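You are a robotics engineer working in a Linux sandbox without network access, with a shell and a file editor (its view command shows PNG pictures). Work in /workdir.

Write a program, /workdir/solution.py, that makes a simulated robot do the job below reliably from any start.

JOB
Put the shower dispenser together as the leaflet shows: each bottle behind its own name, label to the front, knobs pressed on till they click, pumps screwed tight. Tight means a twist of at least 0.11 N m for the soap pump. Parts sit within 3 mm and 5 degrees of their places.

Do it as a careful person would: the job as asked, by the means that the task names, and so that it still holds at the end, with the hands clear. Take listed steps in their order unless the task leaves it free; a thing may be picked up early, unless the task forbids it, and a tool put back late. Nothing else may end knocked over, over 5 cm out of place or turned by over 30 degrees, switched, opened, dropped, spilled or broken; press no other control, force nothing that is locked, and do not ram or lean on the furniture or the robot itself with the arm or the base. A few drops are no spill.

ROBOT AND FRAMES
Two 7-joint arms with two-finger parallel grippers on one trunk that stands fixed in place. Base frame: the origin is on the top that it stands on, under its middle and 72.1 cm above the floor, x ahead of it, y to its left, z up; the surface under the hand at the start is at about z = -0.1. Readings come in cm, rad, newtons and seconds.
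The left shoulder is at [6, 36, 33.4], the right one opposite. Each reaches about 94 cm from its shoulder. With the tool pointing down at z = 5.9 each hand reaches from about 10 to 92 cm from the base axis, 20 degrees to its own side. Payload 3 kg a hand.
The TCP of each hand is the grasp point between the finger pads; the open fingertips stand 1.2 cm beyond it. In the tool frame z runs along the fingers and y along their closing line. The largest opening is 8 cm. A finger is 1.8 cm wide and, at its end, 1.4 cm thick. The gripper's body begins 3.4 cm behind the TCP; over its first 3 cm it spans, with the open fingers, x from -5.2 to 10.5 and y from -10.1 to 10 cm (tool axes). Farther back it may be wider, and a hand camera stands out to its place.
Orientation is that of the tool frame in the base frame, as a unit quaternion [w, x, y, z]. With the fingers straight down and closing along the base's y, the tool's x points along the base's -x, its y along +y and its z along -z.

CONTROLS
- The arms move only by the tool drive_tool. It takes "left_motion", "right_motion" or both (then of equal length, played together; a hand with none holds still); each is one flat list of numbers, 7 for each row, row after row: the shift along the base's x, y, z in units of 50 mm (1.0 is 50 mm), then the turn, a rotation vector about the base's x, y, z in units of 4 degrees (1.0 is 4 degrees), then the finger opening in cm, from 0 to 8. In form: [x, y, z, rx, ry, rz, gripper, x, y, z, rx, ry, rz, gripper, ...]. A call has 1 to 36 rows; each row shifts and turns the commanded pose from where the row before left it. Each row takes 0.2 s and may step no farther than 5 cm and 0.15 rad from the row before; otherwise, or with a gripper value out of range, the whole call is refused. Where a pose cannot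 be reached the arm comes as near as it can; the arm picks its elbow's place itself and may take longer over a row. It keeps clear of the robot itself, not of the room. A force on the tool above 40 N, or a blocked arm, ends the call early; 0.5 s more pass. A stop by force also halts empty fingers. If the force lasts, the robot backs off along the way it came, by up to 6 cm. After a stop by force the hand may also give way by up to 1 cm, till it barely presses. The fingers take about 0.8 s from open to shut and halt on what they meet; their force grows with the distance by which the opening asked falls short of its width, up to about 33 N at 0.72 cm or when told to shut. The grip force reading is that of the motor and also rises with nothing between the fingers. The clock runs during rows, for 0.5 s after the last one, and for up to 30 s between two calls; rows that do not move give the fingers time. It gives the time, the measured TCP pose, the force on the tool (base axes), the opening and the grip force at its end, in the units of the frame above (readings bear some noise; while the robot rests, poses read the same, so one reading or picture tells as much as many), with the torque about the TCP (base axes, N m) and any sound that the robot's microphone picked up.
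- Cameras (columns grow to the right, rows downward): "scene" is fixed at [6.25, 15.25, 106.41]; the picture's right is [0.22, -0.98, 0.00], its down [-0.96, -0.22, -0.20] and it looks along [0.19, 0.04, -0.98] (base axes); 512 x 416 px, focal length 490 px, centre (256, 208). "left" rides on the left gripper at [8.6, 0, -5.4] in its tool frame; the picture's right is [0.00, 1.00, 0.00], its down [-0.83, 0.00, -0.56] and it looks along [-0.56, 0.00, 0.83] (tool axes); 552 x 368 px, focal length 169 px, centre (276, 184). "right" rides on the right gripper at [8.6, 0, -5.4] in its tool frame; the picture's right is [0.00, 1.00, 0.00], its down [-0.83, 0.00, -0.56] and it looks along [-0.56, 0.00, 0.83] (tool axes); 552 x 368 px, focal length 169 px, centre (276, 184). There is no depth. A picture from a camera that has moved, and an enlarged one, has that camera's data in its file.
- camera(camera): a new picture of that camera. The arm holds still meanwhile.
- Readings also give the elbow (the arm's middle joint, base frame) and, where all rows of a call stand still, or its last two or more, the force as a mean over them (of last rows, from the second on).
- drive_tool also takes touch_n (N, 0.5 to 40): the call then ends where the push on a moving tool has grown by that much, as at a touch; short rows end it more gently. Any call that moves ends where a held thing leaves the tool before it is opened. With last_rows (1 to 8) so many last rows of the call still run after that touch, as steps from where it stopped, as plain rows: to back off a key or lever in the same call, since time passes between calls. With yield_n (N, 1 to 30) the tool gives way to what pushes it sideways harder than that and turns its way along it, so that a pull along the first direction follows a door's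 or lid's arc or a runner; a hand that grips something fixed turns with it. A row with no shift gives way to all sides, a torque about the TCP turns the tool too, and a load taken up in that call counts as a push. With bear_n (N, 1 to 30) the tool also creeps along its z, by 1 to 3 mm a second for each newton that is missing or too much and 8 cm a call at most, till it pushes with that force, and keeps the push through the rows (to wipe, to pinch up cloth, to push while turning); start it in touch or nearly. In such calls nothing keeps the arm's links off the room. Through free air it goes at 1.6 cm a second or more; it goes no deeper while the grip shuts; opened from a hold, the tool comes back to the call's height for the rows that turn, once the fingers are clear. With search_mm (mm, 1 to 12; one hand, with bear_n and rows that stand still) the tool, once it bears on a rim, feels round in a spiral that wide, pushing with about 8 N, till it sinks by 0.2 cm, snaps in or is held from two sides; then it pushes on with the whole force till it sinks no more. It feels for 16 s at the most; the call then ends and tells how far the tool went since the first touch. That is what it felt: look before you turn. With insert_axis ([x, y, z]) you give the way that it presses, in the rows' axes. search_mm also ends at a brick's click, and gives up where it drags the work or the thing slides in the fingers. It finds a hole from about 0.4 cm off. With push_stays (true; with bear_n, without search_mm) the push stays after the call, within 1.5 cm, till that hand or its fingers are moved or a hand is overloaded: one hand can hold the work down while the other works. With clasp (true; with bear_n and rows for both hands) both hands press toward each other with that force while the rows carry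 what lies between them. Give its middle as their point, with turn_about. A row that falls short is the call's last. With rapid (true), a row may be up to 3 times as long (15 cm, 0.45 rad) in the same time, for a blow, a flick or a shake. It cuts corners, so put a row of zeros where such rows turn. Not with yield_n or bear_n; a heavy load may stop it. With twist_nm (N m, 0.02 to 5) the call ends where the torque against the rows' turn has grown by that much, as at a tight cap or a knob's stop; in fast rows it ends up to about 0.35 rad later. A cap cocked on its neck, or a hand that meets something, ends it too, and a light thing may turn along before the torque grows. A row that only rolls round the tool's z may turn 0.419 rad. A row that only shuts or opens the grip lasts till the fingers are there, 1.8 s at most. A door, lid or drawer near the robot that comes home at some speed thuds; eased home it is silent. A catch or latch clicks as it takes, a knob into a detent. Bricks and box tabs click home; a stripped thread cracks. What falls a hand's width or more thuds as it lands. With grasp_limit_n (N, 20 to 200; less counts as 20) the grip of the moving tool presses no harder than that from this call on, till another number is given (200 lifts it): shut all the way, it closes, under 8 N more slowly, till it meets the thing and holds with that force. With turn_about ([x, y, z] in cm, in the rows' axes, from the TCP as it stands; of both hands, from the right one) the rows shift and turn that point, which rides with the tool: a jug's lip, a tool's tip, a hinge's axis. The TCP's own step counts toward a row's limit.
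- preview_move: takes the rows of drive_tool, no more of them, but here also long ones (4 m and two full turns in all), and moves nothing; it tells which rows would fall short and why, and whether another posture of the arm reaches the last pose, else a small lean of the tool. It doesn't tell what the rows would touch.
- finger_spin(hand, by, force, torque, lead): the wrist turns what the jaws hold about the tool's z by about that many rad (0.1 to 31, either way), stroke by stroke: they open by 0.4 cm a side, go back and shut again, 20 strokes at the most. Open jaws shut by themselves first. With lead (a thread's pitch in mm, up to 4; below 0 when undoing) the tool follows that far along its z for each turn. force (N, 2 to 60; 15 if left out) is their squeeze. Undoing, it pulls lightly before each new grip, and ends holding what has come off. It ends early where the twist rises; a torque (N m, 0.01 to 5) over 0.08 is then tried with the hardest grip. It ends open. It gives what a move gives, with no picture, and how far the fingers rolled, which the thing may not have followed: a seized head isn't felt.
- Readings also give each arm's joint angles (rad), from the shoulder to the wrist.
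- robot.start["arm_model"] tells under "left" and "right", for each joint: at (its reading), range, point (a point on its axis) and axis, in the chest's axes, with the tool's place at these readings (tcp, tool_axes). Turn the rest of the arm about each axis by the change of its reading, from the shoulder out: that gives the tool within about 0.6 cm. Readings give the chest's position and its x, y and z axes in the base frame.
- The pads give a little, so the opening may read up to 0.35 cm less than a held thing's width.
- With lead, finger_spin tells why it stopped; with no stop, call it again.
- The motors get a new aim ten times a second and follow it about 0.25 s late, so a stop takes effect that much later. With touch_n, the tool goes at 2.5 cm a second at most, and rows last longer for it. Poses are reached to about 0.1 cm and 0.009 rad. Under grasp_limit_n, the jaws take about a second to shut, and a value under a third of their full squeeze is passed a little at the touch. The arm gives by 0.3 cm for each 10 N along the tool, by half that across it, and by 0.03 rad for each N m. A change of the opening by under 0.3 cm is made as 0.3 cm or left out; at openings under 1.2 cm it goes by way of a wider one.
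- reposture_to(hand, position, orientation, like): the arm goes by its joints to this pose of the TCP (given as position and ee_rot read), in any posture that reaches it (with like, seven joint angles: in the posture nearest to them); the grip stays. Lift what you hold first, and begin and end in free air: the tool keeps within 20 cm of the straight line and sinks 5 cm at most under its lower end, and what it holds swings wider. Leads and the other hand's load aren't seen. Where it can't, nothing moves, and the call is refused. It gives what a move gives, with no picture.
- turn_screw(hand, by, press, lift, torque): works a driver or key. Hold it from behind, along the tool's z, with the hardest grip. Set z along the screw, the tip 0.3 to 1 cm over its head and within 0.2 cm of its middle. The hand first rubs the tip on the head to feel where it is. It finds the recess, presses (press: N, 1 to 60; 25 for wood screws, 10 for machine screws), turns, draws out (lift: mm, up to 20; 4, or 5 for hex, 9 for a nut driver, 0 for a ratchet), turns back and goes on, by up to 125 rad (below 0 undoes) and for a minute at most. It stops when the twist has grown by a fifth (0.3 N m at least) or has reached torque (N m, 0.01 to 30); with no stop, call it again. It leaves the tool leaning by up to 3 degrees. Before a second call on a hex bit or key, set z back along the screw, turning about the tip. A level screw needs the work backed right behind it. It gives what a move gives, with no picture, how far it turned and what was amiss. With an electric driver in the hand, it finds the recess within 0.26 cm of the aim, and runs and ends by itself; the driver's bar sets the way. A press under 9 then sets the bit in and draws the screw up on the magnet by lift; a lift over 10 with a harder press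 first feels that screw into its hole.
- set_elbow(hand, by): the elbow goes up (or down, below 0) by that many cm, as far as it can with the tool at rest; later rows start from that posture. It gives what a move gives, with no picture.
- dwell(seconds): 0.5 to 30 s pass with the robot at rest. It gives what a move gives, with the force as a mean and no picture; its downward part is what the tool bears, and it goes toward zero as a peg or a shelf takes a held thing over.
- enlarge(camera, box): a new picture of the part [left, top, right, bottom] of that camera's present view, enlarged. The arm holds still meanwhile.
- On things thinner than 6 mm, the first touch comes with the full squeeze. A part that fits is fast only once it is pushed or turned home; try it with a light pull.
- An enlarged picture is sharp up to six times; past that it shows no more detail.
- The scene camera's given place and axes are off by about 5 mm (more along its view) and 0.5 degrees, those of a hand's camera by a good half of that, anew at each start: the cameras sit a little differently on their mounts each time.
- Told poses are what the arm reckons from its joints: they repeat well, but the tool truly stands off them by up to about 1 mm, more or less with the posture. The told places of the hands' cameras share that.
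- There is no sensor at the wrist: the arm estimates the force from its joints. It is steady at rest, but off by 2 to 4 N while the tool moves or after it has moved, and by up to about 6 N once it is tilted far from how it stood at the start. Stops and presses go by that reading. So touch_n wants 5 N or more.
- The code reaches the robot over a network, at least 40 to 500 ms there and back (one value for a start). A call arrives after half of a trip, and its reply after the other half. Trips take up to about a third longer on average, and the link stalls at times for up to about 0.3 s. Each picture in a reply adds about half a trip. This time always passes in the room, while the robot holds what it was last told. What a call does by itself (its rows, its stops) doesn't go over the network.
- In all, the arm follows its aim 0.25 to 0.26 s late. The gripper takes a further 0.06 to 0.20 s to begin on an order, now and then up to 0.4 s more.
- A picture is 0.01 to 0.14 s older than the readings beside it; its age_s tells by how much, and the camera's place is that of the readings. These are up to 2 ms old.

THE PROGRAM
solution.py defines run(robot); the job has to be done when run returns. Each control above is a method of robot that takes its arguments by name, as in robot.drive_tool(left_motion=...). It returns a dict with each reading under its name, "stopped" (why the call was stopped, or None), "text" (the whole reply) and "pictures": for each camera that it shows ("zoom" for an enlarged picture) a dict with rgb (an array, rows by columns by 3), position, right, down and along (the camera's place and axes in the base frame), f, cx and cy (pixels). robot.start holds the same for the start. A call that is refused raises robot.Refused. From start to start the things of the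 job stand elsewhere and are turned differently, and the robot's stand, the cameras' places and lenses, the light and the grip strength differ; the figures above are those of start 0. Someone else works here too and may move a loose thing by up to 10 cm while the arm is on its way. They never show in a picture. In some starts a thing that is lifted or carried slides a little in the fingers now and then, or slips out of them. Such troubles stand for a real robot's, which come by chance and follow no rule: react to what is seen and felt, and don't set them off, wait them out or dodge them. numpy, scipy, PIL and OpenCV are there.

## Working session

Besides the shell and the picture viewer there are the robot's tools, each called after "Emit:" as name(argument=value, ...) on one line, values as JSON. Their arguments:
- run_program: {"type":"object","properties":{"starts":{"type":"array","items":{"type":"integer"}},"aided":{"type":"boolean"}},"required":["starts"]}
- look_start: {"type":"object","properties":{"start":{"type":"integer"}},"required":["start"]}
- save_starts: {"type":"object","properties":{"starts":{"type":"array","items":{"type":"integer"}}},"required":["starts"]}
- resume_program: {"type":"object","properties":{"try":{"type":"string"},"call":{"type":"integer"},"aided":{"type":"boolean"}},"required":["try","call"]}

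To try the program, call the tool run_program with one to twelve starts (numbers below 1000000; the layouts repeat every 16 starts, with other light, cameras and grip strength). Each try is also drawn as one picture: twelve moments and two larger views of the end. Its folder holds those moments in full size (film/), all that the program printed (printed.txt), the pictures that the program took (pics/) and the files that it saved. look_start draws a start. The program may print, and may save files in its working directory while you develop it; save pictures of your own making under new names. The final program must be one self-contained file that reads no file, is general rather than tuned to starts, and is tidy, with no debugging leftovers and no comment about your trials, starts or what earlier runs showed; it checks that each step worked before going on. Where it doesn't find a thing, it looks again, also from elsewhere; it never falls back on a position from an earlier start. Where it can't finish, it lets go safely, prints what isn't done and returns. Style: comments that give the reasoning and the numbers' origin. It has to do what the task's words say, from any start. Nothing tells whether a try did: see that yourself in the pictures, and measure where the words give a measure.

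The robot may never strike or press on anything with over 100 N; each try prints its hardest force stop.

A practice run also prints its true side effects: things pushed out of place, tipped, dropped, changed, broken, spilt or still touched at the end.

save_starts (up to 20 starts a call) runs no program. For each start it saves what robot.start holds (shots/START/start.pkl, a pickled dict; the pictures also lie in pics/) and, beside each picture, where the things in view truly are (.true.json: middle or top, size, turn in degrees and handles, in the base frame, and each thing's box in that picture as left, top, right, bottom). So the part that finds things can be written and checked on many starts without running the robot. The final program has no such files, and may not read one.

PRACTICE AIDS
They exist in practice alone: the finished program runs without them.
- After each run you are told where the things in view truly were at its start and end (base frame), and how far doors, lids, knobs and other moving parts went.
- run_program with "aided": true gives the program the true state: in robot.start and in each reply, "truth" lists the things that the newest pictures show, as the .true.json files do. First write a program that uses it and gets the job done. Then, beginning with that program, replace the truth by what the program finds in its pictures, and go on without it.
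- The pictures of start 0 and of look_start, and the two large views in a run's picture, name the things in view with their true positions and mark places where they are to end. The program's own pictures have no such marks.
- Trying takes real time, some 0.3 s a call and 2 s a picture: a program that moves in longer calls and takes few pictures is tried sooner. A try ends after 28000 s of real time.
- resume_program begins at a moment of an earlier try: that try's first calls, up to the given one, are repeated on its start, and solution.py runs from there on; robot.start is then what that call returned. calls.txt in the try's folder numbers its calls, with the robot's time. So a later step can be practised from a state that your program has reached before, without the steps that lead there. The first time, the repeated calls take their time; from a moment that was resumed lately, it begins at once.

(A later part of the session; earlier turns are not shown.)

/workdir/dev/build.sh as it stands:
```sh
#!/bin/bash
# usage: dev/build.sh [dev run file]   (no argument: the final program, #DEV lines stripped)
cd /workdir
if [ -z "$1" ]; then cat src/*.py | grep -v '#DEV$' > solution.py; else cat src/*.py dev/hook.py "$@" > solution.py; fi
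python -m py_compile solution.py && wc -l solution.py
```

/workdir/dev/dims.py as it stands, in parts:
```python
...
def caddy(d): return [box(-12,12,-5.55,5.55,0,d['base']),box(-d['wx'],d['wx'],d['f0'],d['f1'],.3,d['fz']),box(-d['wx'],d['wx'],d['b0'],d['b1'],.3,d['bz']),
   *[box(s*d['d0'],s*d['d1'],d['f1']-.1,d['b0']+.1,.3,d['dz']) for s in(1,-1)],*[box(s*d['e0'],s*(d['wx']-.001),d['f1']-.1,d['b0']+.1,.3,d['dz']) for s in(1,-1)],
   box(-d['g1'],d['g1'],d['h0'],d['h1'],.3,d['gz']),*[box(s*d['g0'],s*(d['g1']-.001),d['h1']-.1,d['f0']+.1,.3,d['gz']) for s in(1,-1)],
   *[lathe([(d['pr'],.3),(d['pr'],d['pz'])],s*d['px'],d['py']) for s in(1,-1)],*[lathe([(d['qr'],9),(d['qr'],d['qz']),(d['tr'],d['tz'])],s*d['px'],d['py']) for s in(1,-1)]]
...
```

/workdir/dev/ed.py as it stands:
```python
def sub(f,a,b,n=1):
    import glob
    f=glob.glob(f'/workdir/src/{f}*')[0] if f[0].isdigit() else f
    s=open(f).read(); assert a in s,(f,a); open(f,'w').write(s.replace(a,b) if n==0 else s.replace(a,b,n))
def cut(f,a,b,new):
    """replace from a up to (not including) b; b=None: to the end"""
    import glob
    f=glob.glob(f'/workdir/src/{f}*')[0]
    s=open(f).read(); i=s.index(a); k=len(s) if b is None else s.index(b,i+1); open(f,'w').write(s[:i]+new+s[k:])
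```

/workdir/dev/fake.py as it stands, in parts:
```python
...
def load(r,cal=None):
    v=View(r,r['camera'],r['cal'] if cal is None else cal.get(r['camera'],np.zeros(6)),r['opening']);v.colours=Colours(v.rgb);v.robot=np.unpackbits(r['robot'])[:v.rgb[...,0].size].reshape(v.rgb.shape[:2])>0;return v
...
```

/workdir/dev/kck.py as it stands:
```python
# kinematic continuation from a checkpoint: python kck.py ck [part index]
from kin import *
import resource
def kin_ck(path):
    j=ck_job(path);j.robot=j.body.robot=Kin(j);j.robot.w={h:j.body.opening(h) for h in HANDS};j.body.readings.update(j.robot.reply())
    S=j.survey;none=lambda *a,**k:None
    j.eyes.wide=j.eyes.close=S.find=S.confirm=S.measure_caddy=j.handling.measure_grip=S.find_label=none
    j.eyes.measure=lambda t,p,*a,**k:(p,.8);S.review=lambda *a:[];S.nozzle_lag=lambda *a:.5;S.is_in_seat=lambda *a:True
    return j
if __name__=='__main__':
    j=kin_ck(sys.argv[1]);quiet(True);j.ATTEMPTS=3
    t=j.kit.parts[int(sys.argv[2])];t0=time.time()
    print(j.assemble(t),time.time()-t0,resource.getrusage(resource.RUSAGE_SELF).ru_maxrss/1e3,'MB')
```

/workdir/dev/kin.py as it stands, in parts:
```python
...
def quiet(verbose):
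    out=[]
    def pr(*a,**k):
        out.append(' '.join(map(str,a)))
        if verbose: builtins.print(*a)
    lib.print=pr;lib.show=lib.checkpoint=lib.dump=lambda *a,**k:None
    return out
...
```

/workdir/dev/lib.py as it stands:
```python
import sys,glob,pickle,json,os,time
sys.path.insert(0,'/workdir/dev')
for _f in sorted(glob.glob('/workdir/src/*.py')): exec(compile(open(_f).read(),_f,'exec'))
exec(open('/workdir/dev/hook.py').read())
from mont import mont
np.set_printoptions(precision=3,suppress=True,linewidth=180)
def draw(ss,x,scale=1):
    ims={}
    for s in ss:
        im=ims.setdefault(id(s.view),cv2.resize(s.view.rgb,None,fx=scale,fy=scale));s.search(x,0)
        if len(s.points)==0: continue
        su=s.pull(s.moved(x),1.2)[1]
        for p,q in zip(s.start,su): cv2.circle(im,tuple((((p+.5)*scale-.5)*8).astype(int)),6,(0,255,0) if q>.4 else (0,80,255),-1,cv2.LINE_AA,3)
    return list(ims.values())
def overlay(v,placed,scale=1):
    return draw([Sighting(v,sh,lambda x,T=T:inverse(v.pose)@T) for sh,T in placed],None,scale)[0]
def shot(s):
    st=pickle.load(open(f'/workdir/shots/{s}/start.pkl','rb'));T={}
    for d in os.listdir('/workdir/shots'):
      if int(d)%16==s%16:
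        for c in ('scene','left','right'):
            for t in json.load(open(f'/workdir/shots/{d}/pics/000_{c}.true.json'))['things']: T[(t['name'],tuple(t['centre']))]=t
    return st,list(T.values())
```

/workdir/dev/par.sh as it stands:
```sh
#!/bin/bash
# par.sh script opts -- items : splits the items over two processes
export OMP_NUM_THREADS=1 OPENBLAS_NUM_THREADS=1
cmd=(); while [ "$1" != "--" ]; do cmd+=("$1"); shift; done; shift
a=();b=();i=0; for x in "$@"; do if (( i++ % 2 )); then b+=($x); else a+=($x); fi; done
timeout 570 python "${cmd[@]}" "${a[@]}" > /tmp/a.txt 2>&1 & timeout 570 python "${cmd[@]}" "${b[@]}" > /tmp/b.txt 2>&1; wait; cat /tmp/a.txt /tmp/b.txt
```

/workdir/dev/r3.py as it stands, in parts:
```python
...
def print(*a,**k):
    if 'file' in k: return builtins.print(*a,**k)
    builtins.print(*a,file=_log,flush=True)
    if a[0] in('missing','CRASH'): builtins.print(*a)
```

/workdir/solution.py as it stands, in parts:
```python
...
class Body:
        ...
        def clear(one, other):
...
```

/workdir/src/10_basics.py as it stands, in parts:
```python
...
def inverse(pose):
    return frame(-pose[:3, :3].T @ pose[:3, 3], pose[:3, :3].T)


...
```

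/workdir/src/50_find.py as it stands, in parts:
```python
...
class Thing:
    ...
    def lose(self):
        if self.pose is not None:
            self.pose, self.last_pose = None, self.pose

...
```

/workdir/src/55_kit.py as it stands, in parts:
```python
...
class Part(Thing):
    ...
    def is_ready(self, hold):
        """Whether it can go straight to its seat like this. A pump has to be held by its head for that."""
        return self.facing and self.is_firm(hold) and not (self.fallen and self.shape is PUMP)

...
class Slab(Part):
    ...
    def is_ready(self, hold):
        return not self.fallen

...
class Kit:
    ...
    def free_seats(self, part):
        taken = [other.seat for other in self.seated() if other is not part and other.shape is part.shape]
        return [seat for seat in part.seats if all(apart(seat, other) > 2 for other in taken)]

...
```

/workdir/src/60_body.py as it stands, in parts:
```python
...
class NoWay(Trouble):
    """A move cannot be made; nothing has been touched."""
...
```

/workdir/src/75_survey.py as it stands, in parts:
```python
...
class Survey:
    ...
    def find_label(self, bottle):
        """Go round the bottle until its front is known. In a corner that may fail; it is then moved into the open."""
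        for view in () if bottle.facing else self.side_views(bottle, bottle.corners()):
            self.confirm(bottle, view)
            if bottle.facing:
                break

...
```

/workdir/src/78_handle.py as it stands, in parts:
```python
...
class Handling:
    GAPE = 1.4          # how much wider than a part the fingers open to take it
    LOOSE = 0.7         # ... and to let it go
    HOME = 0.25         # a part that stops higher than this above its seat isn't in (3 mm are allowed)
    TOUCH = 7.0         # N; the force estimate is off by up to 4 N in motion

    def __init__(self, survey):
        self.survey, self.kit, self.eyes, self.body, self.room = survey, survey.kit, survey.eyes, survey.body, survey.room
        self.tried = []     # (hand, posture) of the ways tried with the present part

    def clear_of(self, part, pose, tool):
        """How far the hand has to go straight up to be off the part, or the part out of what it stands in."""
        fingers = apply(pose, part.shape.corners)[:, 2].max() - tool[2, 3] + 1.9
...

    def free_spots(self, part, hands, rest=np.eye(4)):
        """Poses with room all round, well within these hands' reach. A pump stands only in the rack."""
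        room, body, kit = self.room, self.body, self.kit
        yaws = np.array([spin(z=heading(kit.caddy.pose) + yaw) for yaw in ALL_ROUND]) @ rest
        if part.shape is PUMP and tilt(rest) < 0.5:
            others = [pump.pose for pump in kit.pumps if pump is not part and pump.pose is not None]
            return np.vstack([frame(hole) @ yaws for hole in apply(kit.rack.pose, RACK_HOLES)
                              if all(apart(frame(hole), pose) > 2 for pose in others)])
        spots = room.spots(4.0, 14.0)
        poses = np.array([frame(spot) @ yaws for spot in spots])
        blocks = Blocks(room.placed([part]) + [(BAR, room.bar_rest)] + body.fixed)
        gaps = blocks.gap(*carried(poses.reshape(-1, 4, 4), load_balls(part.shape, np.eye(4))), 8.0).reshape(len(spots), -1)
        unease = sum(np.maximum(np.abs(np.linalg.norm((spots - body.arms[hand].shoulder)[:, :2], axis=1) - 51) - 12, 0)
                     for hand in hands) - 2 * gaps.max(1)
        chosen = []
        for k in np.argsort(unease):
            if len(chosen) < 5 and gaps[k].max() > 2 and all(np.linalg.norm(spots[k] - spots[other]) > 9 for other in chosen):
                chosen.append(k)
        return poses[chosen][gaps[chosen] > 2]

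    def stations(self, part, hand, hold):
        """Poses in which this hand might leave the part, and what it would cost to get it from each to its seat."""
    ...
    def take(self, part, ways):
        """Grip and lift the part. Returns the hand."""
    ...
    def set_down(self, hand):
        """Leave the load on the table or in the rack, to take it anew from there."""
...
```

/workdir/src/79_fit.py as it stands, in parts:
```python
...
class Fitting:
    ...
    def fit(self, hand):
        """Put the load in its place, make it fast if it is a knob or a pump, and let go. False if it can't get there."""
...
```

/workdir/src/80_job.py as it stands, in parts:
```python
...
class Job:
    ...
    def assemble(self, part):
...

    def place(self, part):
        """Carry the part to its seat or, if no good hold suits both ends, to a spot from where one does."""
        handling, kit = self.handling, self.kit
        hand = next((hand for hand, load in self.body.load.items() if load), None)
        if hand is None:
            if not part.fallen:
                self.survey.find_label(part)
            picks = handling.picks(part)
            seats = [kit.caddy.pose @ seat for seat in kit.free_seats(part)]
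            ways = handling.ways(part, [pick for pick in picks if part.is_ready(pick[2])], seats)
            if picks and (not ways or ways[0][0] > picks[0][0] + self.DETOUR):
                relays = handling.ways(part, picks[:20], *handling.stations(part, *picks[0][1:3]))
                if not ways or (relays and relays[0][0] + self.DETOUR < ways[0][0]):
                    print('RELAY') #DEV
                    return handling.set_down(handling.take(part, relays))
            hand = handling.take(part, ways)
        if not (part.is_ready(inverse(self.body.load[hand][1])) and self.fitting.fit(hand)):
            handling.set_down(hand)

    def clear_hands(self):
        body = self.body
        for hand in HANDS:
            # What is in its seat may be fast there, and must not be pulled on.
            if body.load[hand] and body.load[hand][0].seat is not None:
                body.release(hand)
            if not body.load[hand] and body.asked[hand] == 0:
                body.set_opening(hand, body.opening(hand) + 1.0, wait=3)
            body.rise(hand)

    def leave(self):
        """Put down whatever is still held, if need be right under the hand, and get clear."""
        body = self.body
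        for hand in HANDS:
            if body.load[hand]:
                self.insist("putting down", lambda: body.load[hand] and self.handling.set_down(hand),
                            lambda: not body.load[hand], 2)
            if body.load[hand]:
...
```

```bash
cd /workdir/dev; python - <<'EOF'
from ed import *
cut('80','    def place(self, part):','    def clear_hands','''    def place(self, part):
        """Carry the part to its seat or, if no good hold suits both ends, to a spot from where one does."""
        handling, kit = self.handling, self.kit
        hand = next((hand for hand, load in self.body.load.items() if load), None)
        if hand is None:
            if not part.fallen:
                self.survey.find_label(part)
            picks = handling.picks(part)
            if not picks or len(handling.tried) > 24:
                return self.make_room(part)
            seats = [kit.caddy.pose @ seat for seat in kit.free_seats(part)]
            ways = handling.ways(part, [pick for pick in picks if part.is_ready(pick[2])], seats)
            if not ways or ways[0][0] > picks[0][0] + self.DETOUR:
                relays = handling.relays(part, picks)
                if not ways or (relays and relays[0][0] + self.DETOUR < ways[0][0]):
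                    print('RELAY') #DEV
                    return handling.set_down(handling.take(part, relays))
            hand = handling.take(part, ways)
        held, grip = self.body.load[hand]
        if not (held is part and part.is_ready(inverse(grip)) and self.fitting.fit(hand)):
            handling.set_down(hand)

    def make_room(self, part):
        """No hand can get at the part, so the nearest bottle that is still on the table is moved off."""
        handling = self.handling
        handling.tried.clear()
        near = [bottle for bottle in self.kit.bottles if bottle is not part and bottle.seat is None
                and np.linalg.norm(bottle.middle - part.middle) < handling.ELBOW_ROOM]
        for bottle in sorted(near, key=lambda bottle: np.linalg.norm(bottle.middle - part.middle)):
            picks = handling.picks(bottle)
            if picks:
                return handling.set_down(handling.take(bottle, handling.relays(bottle, picks)))
        part.lose()
        raise NoWay(f"no hand can get at the {part.name}")

''')
sub('78','''    def free_spots(self''','''    def relays(self, part, picks):
        """Like ways, to a spot on the table."""
        return self.ways(part, picks[:20], *self.stations(part, *picks[0][1:3]))

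    def free_spots(self''')
sub('78','''    TOUCH = 7.0  ''','''    ELBOW_ROOM = 20.0   # round a fallen part: half the hand's width, and as much for its lean
    TOUCH = 7.0  ''')
sub('78','''        chosen = []
        for k in np.argsort(unease):''','''        for other in kit.parts:
            if other.fallen and other is not part and other.pose is not None:
                unease += 3 * np.maximum(self.ELBOW_ROOM + 3 - np.linalg.norm(spots - other.middle, axis=1), 0)
        chosen = []
        for k in np.argsort(unease):''')
EOF
cat > t11.py <<'EOF'
from kck import *
j=kin_ck('../runs/033_start20/ck_t191.pkl');quiet(True);j.ATTEMPTS=4
k=j.kit;b=k.bottles[1];b.clues[0]=2
print(j.assemble(b))
EOF
python t11.py | cut -c1-150; sed -n 1,80p ../src/50_find.py
```

```text
take body wash bottle left 0.24 [0.00 0.00 10.70 yaw -150.0 tilt 180.0] [ 1.171  0.117 -0.     2.635  0.     0.39   0.314]
   legs 2 drift [ 0.  0. -0.  0.  0. -0. -0.]
   width 2.4
   legs 2 drift [-0. -0.  0.  0. -0. -0.  0.] [ 0.566  0.481 -0.     1.921  0.     0.739  0.516]
   station [58.93 2.37 0.08 yaw -32.9 tilt 0.0]
   lowered [-0.01 -0.00 -0.50 yaw 0.0 tilt 0.0] [ 2.8 -0.9 -2.1] False
RELAY
take conditioner bottle right 10.81 [-1.40 0.00 4.00 yaw 180.0 tilt 91.2] [ 1.206  0.292  0.088  2.696 -0.265  0.139 -2.457]
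   legs 2 drift [-0.032  0.001  0.027 -0.001 -0.021  0.001  0.015]
   width 5.199999999999999
   legs 2 drift [-0. -0.  0.  0. -0. -0.  0.] [ 1.091  0.353 -0.001  2.397 -0.004  0.372 -3.045]
   station [31.39 11.88 2.68 yaw -122.9 tilt 90.0]
   lowered [0.50 0.00 0.01 yaw 0.0 tilt 0.0] [-3.7  0.5 -0.9] False
# ---------------------------------------------------------------------------
# Finding things by colour and outline
# ---------------------------------------------------------------------------

# Hues as (log red/green, log green/blue). Taken against the wooden top they hardly change with
# the light or the camera.
WOOD_HUE = np.array([0.34, 0.44])
HUES = {"wood": (0, 0), "grey": (-0.27, -0.33), "teal": (-0.85, -0.33), "pink": (0.22, -0.45), "orange": (0.3, 0.12)}
BOTTLE_NAMES = {"teal": "shampoo", "pink": "conditioner", "orange": "body wash"}     # plates and bottles match
TABLE_WIDE, TABLE_DEEP = 152, 83


class Colours:
    """How much each pixel of a picture looks like wood, a bottle, a pale part or a dark one (0 to 1)."""

    def __init__(self, rgb):
        logs = np.log(cv2.GaussianBlur(rgb.astype(np.float32), (0, 0), 0.8) + 4)
        light, hue = logs.mean(2), logs[..., :2] - logs[..., 1:]
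        wood_hue, wood_light = WOOD_HUE, np.median(light)
        for within in (0.17, 0.08):
            wood = np.linalg.norm(hue[::3, ::3] - wood_hue, axis=2) < within
            if wood.mean() > 0.03:
                wood_hue, wood_light = np.median(hue[::3, ::3][wood], 0), np.median(light[::3, ::3][wood])
        away = np.array([np.sum((hue - np.float32(wood_hue + h)) ** 2, 2) for h in HUES.values()])
        odds = np.exp((away.min(0) - away) / 0.02)
        self.maps = dict(zip(HUES, odds / odds.sum(0)))
        light = light - wood_light
        self.maps["pale"] = self.maps["grey"] * np.clip((light + 0.4) / 0.3, 0, 1)
        # Near black the hue is mostly noise and reflection.
        self.maps["dark"] = np.maximum(self.maps["grey"] * np.clip((0.2 - light) / 0.3, 0, 1),
                                       np.clip((-0.8 - light) / 0.3, 0, 1))
        self.maps["print"] = 1 - self.maps["wood"]

    def __getitem__(self, name):
        return self.maps[name]


class Thing:
    """Something on the table. pose is None as long as it isn't known where it is."""

    def __init__(self, name, shape, colour, rests, period=2 * np.pi):
        self.name, self.shape, self.colour = name, shape, colour
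        self.rests = rests          # the ways it can lie on the table, the usual one first
        self.period = period        # the turn about its z after which its outline is the same
        self.pose = None
        self.askew = False          # whether it lies otherwise than in its usual way
        self.last_pose = None       # where to begin looking for it
        self.bearers = []           # things that it stands in or on, which don't hide it

    @property
    def middle(self):
        return apply(self.pose, self.shape.middle)

    def lose(self):
        if self.pose is not None:
            self.pose, self.last_pose = None, self.pose

    def aligned(self, pose, like):
        """Of the poses that look the same as this one, that nearest to another."""
        turned = heading(inverse(like) @ pose)
        return pose @ spin(z=(wrap(turned, self.period) if self.period else 0) - turned)

    def has_stayed(self, before, after):
        return apart(before, after) < 1.2 and angle_between(self.aligned(after, before), before) < 0.3

    def corners(self):
        return apply(self.pose, self.shape.corners)


def outline(shape, to_pixels, size):
    """The shape's filled outline, as far as it has the part's colour."""
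    mask = np.zeros(size, np.uint8)
    for index, solid in enumerate(shape.solids[:4] if shape is PUMP else shape.solids):
        corners = np.clip(to_pixels(solid) * 8, -1e5, 1e5).round().astype(np.int32)
        is_hole = shape is BAR and index > 0
        cv2.fillConvexPoly(mask, cv2.convexHull(corners), int(not is_hole), shift=3)
    return mask


def rim_around(mask, width):Traceback (most recent call last):
  File "/workdir/dev/t11.py", line 4, in <module>
    print(j.assemble(b))
          ~~~~~~~~~~^^^
  File "/workdir/src/80_job.py", line 52, in assemble
    return self.insist(part.name, step, lambda: part.done, self.ATTEMPTS)
           ~~~~~~~~~~~^^^^^^^^^^^^^^^^^^^^^^^^^^^^^^^^^^^^^^^^^^^^^^^^^^^
  File "/workdir/src/80_job.py", line 32, in insist
    step()
    ~~~~^^
  File "/workdir/src/80_job.py", line 43, in step
    self.survey.locate(self.kit.caddy, part, *self.kit.bottles, *self.kit.pumps)
    ~~~~~~~~~~~~~~~~~~^^^^^^^^^^^^^^^^^^^^^^^^^^^^^^^^^^^^^^^^^^^^^^^^^^^^^^^^^^
  File "/workdir/src/75_survey.py", line 95, in locate
    self.seek(thing, reviewing)
    ~~~~~~~~~^^^^^^^^^^^^^^^^^^
  File "/workdir/src/75_survey.py", line 103, in seek
    score, guess = self.eyes.search(thing, views, thing.rests)
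                   ~~~~~~~~~~~~~~~~^^^^^^^^^^^^^^^^^^^^^^^^^^^
  File "/workdir/src/70_eyes.py", line 131, in search
    hidden = [self.hidden(view, thing) | self.misleading(view, thing) for view in views]
              ~~~~~~~~~~~^^^^^^^^^^^^^
  File "/workdir/src/70_eyes.py", line 120, in hidden
    return view.robot | covered(view, self.room.placed([thing, *thing.bearers]))
           ^^^^^^^^^^
AttributeError: 'NoneType' object has no attribute 'robot'
```

```bash
cd /workdir/dev; python - <<'EOF'
from ed import *
sub('80','''                relays = handling.relays(part, picks)
                if not ways or (relays and relays[0][0] + self.DETOUR < ways[0][0]):
                    print('RELAY') #DEV
                    return handling.set_down(handling.take(part, relays))
''','''                relays = handling.relays(part, picks)
                if relays and (not ways or relays[0][0] + self.DETOUR < ways[0][0]):
                    print('RELAY') #DEV
                    return handling.set_down(handling.take(part, relays))
            if not ways:
                return self.make_room(part)
''')
sub('80','''            picks = handling.picks(part)
            if not picks or len(handling.tried) > 24:
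                return self.make_room(part)
''','''            # Ways that are open in the model, yet fail again and again, count as shut.
            picks = handling.picks(part) if len(handling.tried) < 24 else []
''')
sub('80','''            picks = handling.picks(bottle)
            if picks:
                return handling.set_down(handling.take(bottle, handling.relays(bottle, picks)))
''','''            relays = handling.relays(bottle, handling.picks(bottle))
            if relays:
                return handling.set_down(handling.take(bottle, relays))
''')
sub('78','return self.ways(part, picks[:20], *self.stations(part, *picks[0][1:3]))','return picks and self.ways(part, picks[:20], *self.stations(part, *picks[0][1:3]))')
EOF
time ./par.sh kin.py -- 0 1 2 3 4 5 6 7 8 9 10 11 12 13 14 15 | cut -c1-260; cd ..; dev/build.sh dev/r0.py
```

```text
0 OK di r1.1 | bo l1.4 | bo l3.1 | bo l2.0 | ba l0.5 | kn r0.2 | kn r2.0 | pu r0.1 | pu r0.1 | pu l0.6 [294 calls 46 swings 30s]
2 OK di l1.6 | bo r0.2 | bo r0.1 | bo l0.1 | ba l0.2 | kn l2.5 | kn r1.7 | pu r0.1 | pu r0.2 | pu r0.2 [282 calls 38 swings 17s]
4 OK di r5.2 | bo r0.1 | bo r0.1 | bo l0.2 | ba l0.2 | kn l0.3 | kn r2.6 | pu r0.8 | pu r0.6 | pu r0.2 [290 calls 42 swings 34s]
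6 OK di l2.4 | bo r0.2 | bo r0.1 | bo l0.4 | ba l0.2 | kn l2.2 | kn l2.2 | pu r0.7 | pu r0.7 | pu r1.0 [290 calls 42 swings 25s]
8 OK di l2.2 | bo r0.3 | bo r0.1 | bo l0.1 | ba l0.2 | kn l0.9 | kn r1.7 | pu r0.6 | pu r0.4 | pu r0.2 [287 calls 41 swings 18s]
10 OK di r7.3 | bo r0.1 | bo r0.1 | bo l0.1 | ba l0.2 | kn l1.7 | kn r3.6 | pu r1.3 | pu r1.1 | pu r0.6 [289 calls 43 swings 29s]
12 OK di l3.1 | bo r0.5 | bo r0.4 | bo r0.1 | ba l0.2 | kn l0.1 | kn r3.1 | pu r0.3 | pu r0.2 | pu r0.5 [289 calls 43 swings 21s]
14 OK di l3.5 | bo r1.3 | bo r0.4 | bo l0.3 | ba l0.2 | kn l1.0 | kn r3.1 | pu r0.6 | pu r1.3 | pu r1.6 [295 calls 44 swings 32s]
1 OK di r0.7 | bo l2.7 | bo l1.1 | bo l2.4 | ba l0.6 | kn r4.0 | kn r0.4 | pu r0.0 | pu r0.1 | pu r0.3 [291 calls 43 swings 27s]
3 OK di r3.9 | bo l0.2 | bo r0.4 | bo r0.1 | ba l1.3 | kn r1.4 | kn r1.1 | pu r0.1 | pu r0.5 | pu r0.8 [285 calls 41 swings 17s]
5 OK di r3.5 s0 l0.8 | bo l0.3 | bo l1.3 | bo l0.1 | ba l5.5 | kn l4.4 | kn r4.7 | pu r1.7 | pu r1.8 | pu r1.9 [327 calls 58 swings 46s]
7 OK di r6.6 p r6.8 n r6.8 | bo r0.6 | bo r1.6 | bo l0.1 | ba l0.1 | kn r6.0 | kn r4.6 | pu r1.7 | pu r1.8 | pu r1.9 [303 calls 46 swings 62s]
9 OK di l2.0 | bo r2.3 n | bo r2.8 | bo l1.0 | ba r2.0 | kn r4.1 | kn r0.5 | pu l0.2 | pu l0.4 | pu r1.1 [314 calls 68 swings 32s]
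11 OK di l2.9 | bo l0.0 | bo l0.0 | bo l0.1 | ba l0.2 | kn l0.7 | kn r2.4 | pu r0.4 | pu r0.6 | pu r1.2 [283 calls 38 swings 19s]
13 OK di r5.3 | bo l0.6 | bo r1.3 | bo l0.1 | ba l0.2 | kn l1.2 | kn l1.0 | pu r0.8 | pu r1.3 | pu r1.6 [291 calls 41 swings 25s]
15 OK di l3.7 | bo l0.6 | bo r0.5 | bo l0.1 | ba l0.2 | kn r1.3 | kn r1.9 | pu r0.1 | pu r0.2 | pu r0.2 [285 calls 41 swings 16s]
2818 solution.py
real	4m12.494s
user	7m38.498s
sys	0m3.869s
```

Emit:
run_program(starts=[20,25], aided=true)

```text
start 20: the program ran to its end; ended at 938 s after 540 calls; force stops 0; side effects: none; picture: runs/034_start20/film.png
truly, at the start (base frame, cm): dispenser caddy middle [39.7, -20.9, 5.9], turned -63.0 degrees; drip dish middle [21.3, -45.5, 0.7], turned -73.0 degrees; shampoo bottle middle [31.1, 10.2, 5.9], turned -77.0 degrees; conditioner bottle middle [19.7, 11.1, 5.9], turned -118.0 degrees; body wash bottle middle [22.7, -3.3, 5.9], turned -79.0 degrees; locking bar middle [44.3, 10.0, 1.2], turned -96.0 degrees; lock knob middle [23.1, -30.2, 0.9], turned -125.0 degrees; lock knob middle [29.9, -47.1, 0.9], turned -107.0 degrees; soap pump middle [39.5, -40.5, 7.2], turned -95.0 degrees; soap pump middle [38.8, -47.5, 7.2], turned -95.0 degrees; soap pump middle [38.2, -54.5, 7.2], turned -95.0 degrees; leaflet middle [63.5, -32.3, 13.2], turned -95.0 degrees
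truly, at the end (base frame, cm): dispenser caddy middle [39.7, -20.9, 5.9], turned -63.0 degrees; drip dish middle [37.2, -22.2, 1.5], turned 117.0 degrees; shampoo bottle middle [38.7, -13.8, 6.7], turned -65.0 degrees; conditioner bottle middle [41.7, -19.9, 6.7], turned -65.0 degrees; body wash bottle middle [44.8, -25.9, 6.7], turned -65.0 degrees; locking bar middle [41.7, -19.9, 10.1], turned 117.0 degrees; lock knob middle [36.9, -10.2, 11.6], turned -128.0 degrees; lock knob middle [46.6, -29.5, 11.6], turned 76.0 degrees; soap pump middle [37.8, -14.2, 8.7], turned -65.0 degrees; soap pump middle [43.9, -26.4, 8.7], turned -65.0 degrees; soap pump middle [40.8, -20.3, 8.7], turned -65.0 degrees; leaflet middle [63.5, -32.3, 13.2], turned -95.0 degrees
The dispenser is put together.

start 25: the program ran to its end; ended at 1092 s after 588 calls; force stops 0; side effects: none; picture: runs/034_start25/film.png
truly, at the start (base frame, cm): dispenser caddy middle [26.9, -14.1, 5.5], turned -53.0 degrees; drip dish middle [33.3, -41.6, 0.3], turned -73.0 degrees; shampoo bottle middle [6.1, 9.6, 5.5], turned -8.0 degrees; conditioner bottle middle [-3.8, 19.7, 5.5], turned -77.0 degrees; body wash bottle middle [5.6, -10.1, 5.5], turned -34.0 degrees; locking bar middle [12.8, 15.5, 0.8], turned -42.0 degrees; lock knob middle [42.9, -26.8, 0.5], turned -42.0 degrees; lock knob middle [43.8, -34.7, 0.5], turned -44.0 degrees; soap pump middle [46.3, -21.3, 6.8], turned -47.0 degrees; soap pump middle [51.0, -26.5, 6.8], turned -47.0 degrees; soap pump middle [55.8, -31.6, 6.8], turned -47.0 degrees; leaflet middle [44.0, 5.2, 12.8], turned -50.0 degrees
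truly, at the end (base frame, cm): dispenser caddy middle [26.9, -14.1, 5.5], turned -53.0 degrees; drip dish middle [24.9, -15.9, 1.3], turned -53.0 degrees; shampoo bottle middle [24.6, -7.3, 6.3], turned -54.0 degrees; conditioner bottle middle [28.7, -12.7, 6.3], turned -54.0 degrees; body wash bottle middle [32.8, -18.1, 6.3], turned -54.0 degrees; locking bar middle [28.7, -12.7, 9.7], turned -53.0 degrees; lock knob middle [22.2, -4.1, 11.2], turned 110.0 degrees; lock knob middle [35.2, -21.3, 11.2], turned -76.0 degrees; soap pump middle [32.0, -18.7, 8.3], turned -54.0 degrees; soap pump middle [27.9, -13.3, 8.3], turned -54.0 degrees; soap pump middle [23.8, -7.9, 8.3], turned -55.0 degrees; leaflet middle [44.0, 5.2, 12.8], turned -50.0 degrees
The dispenser is put together.
```

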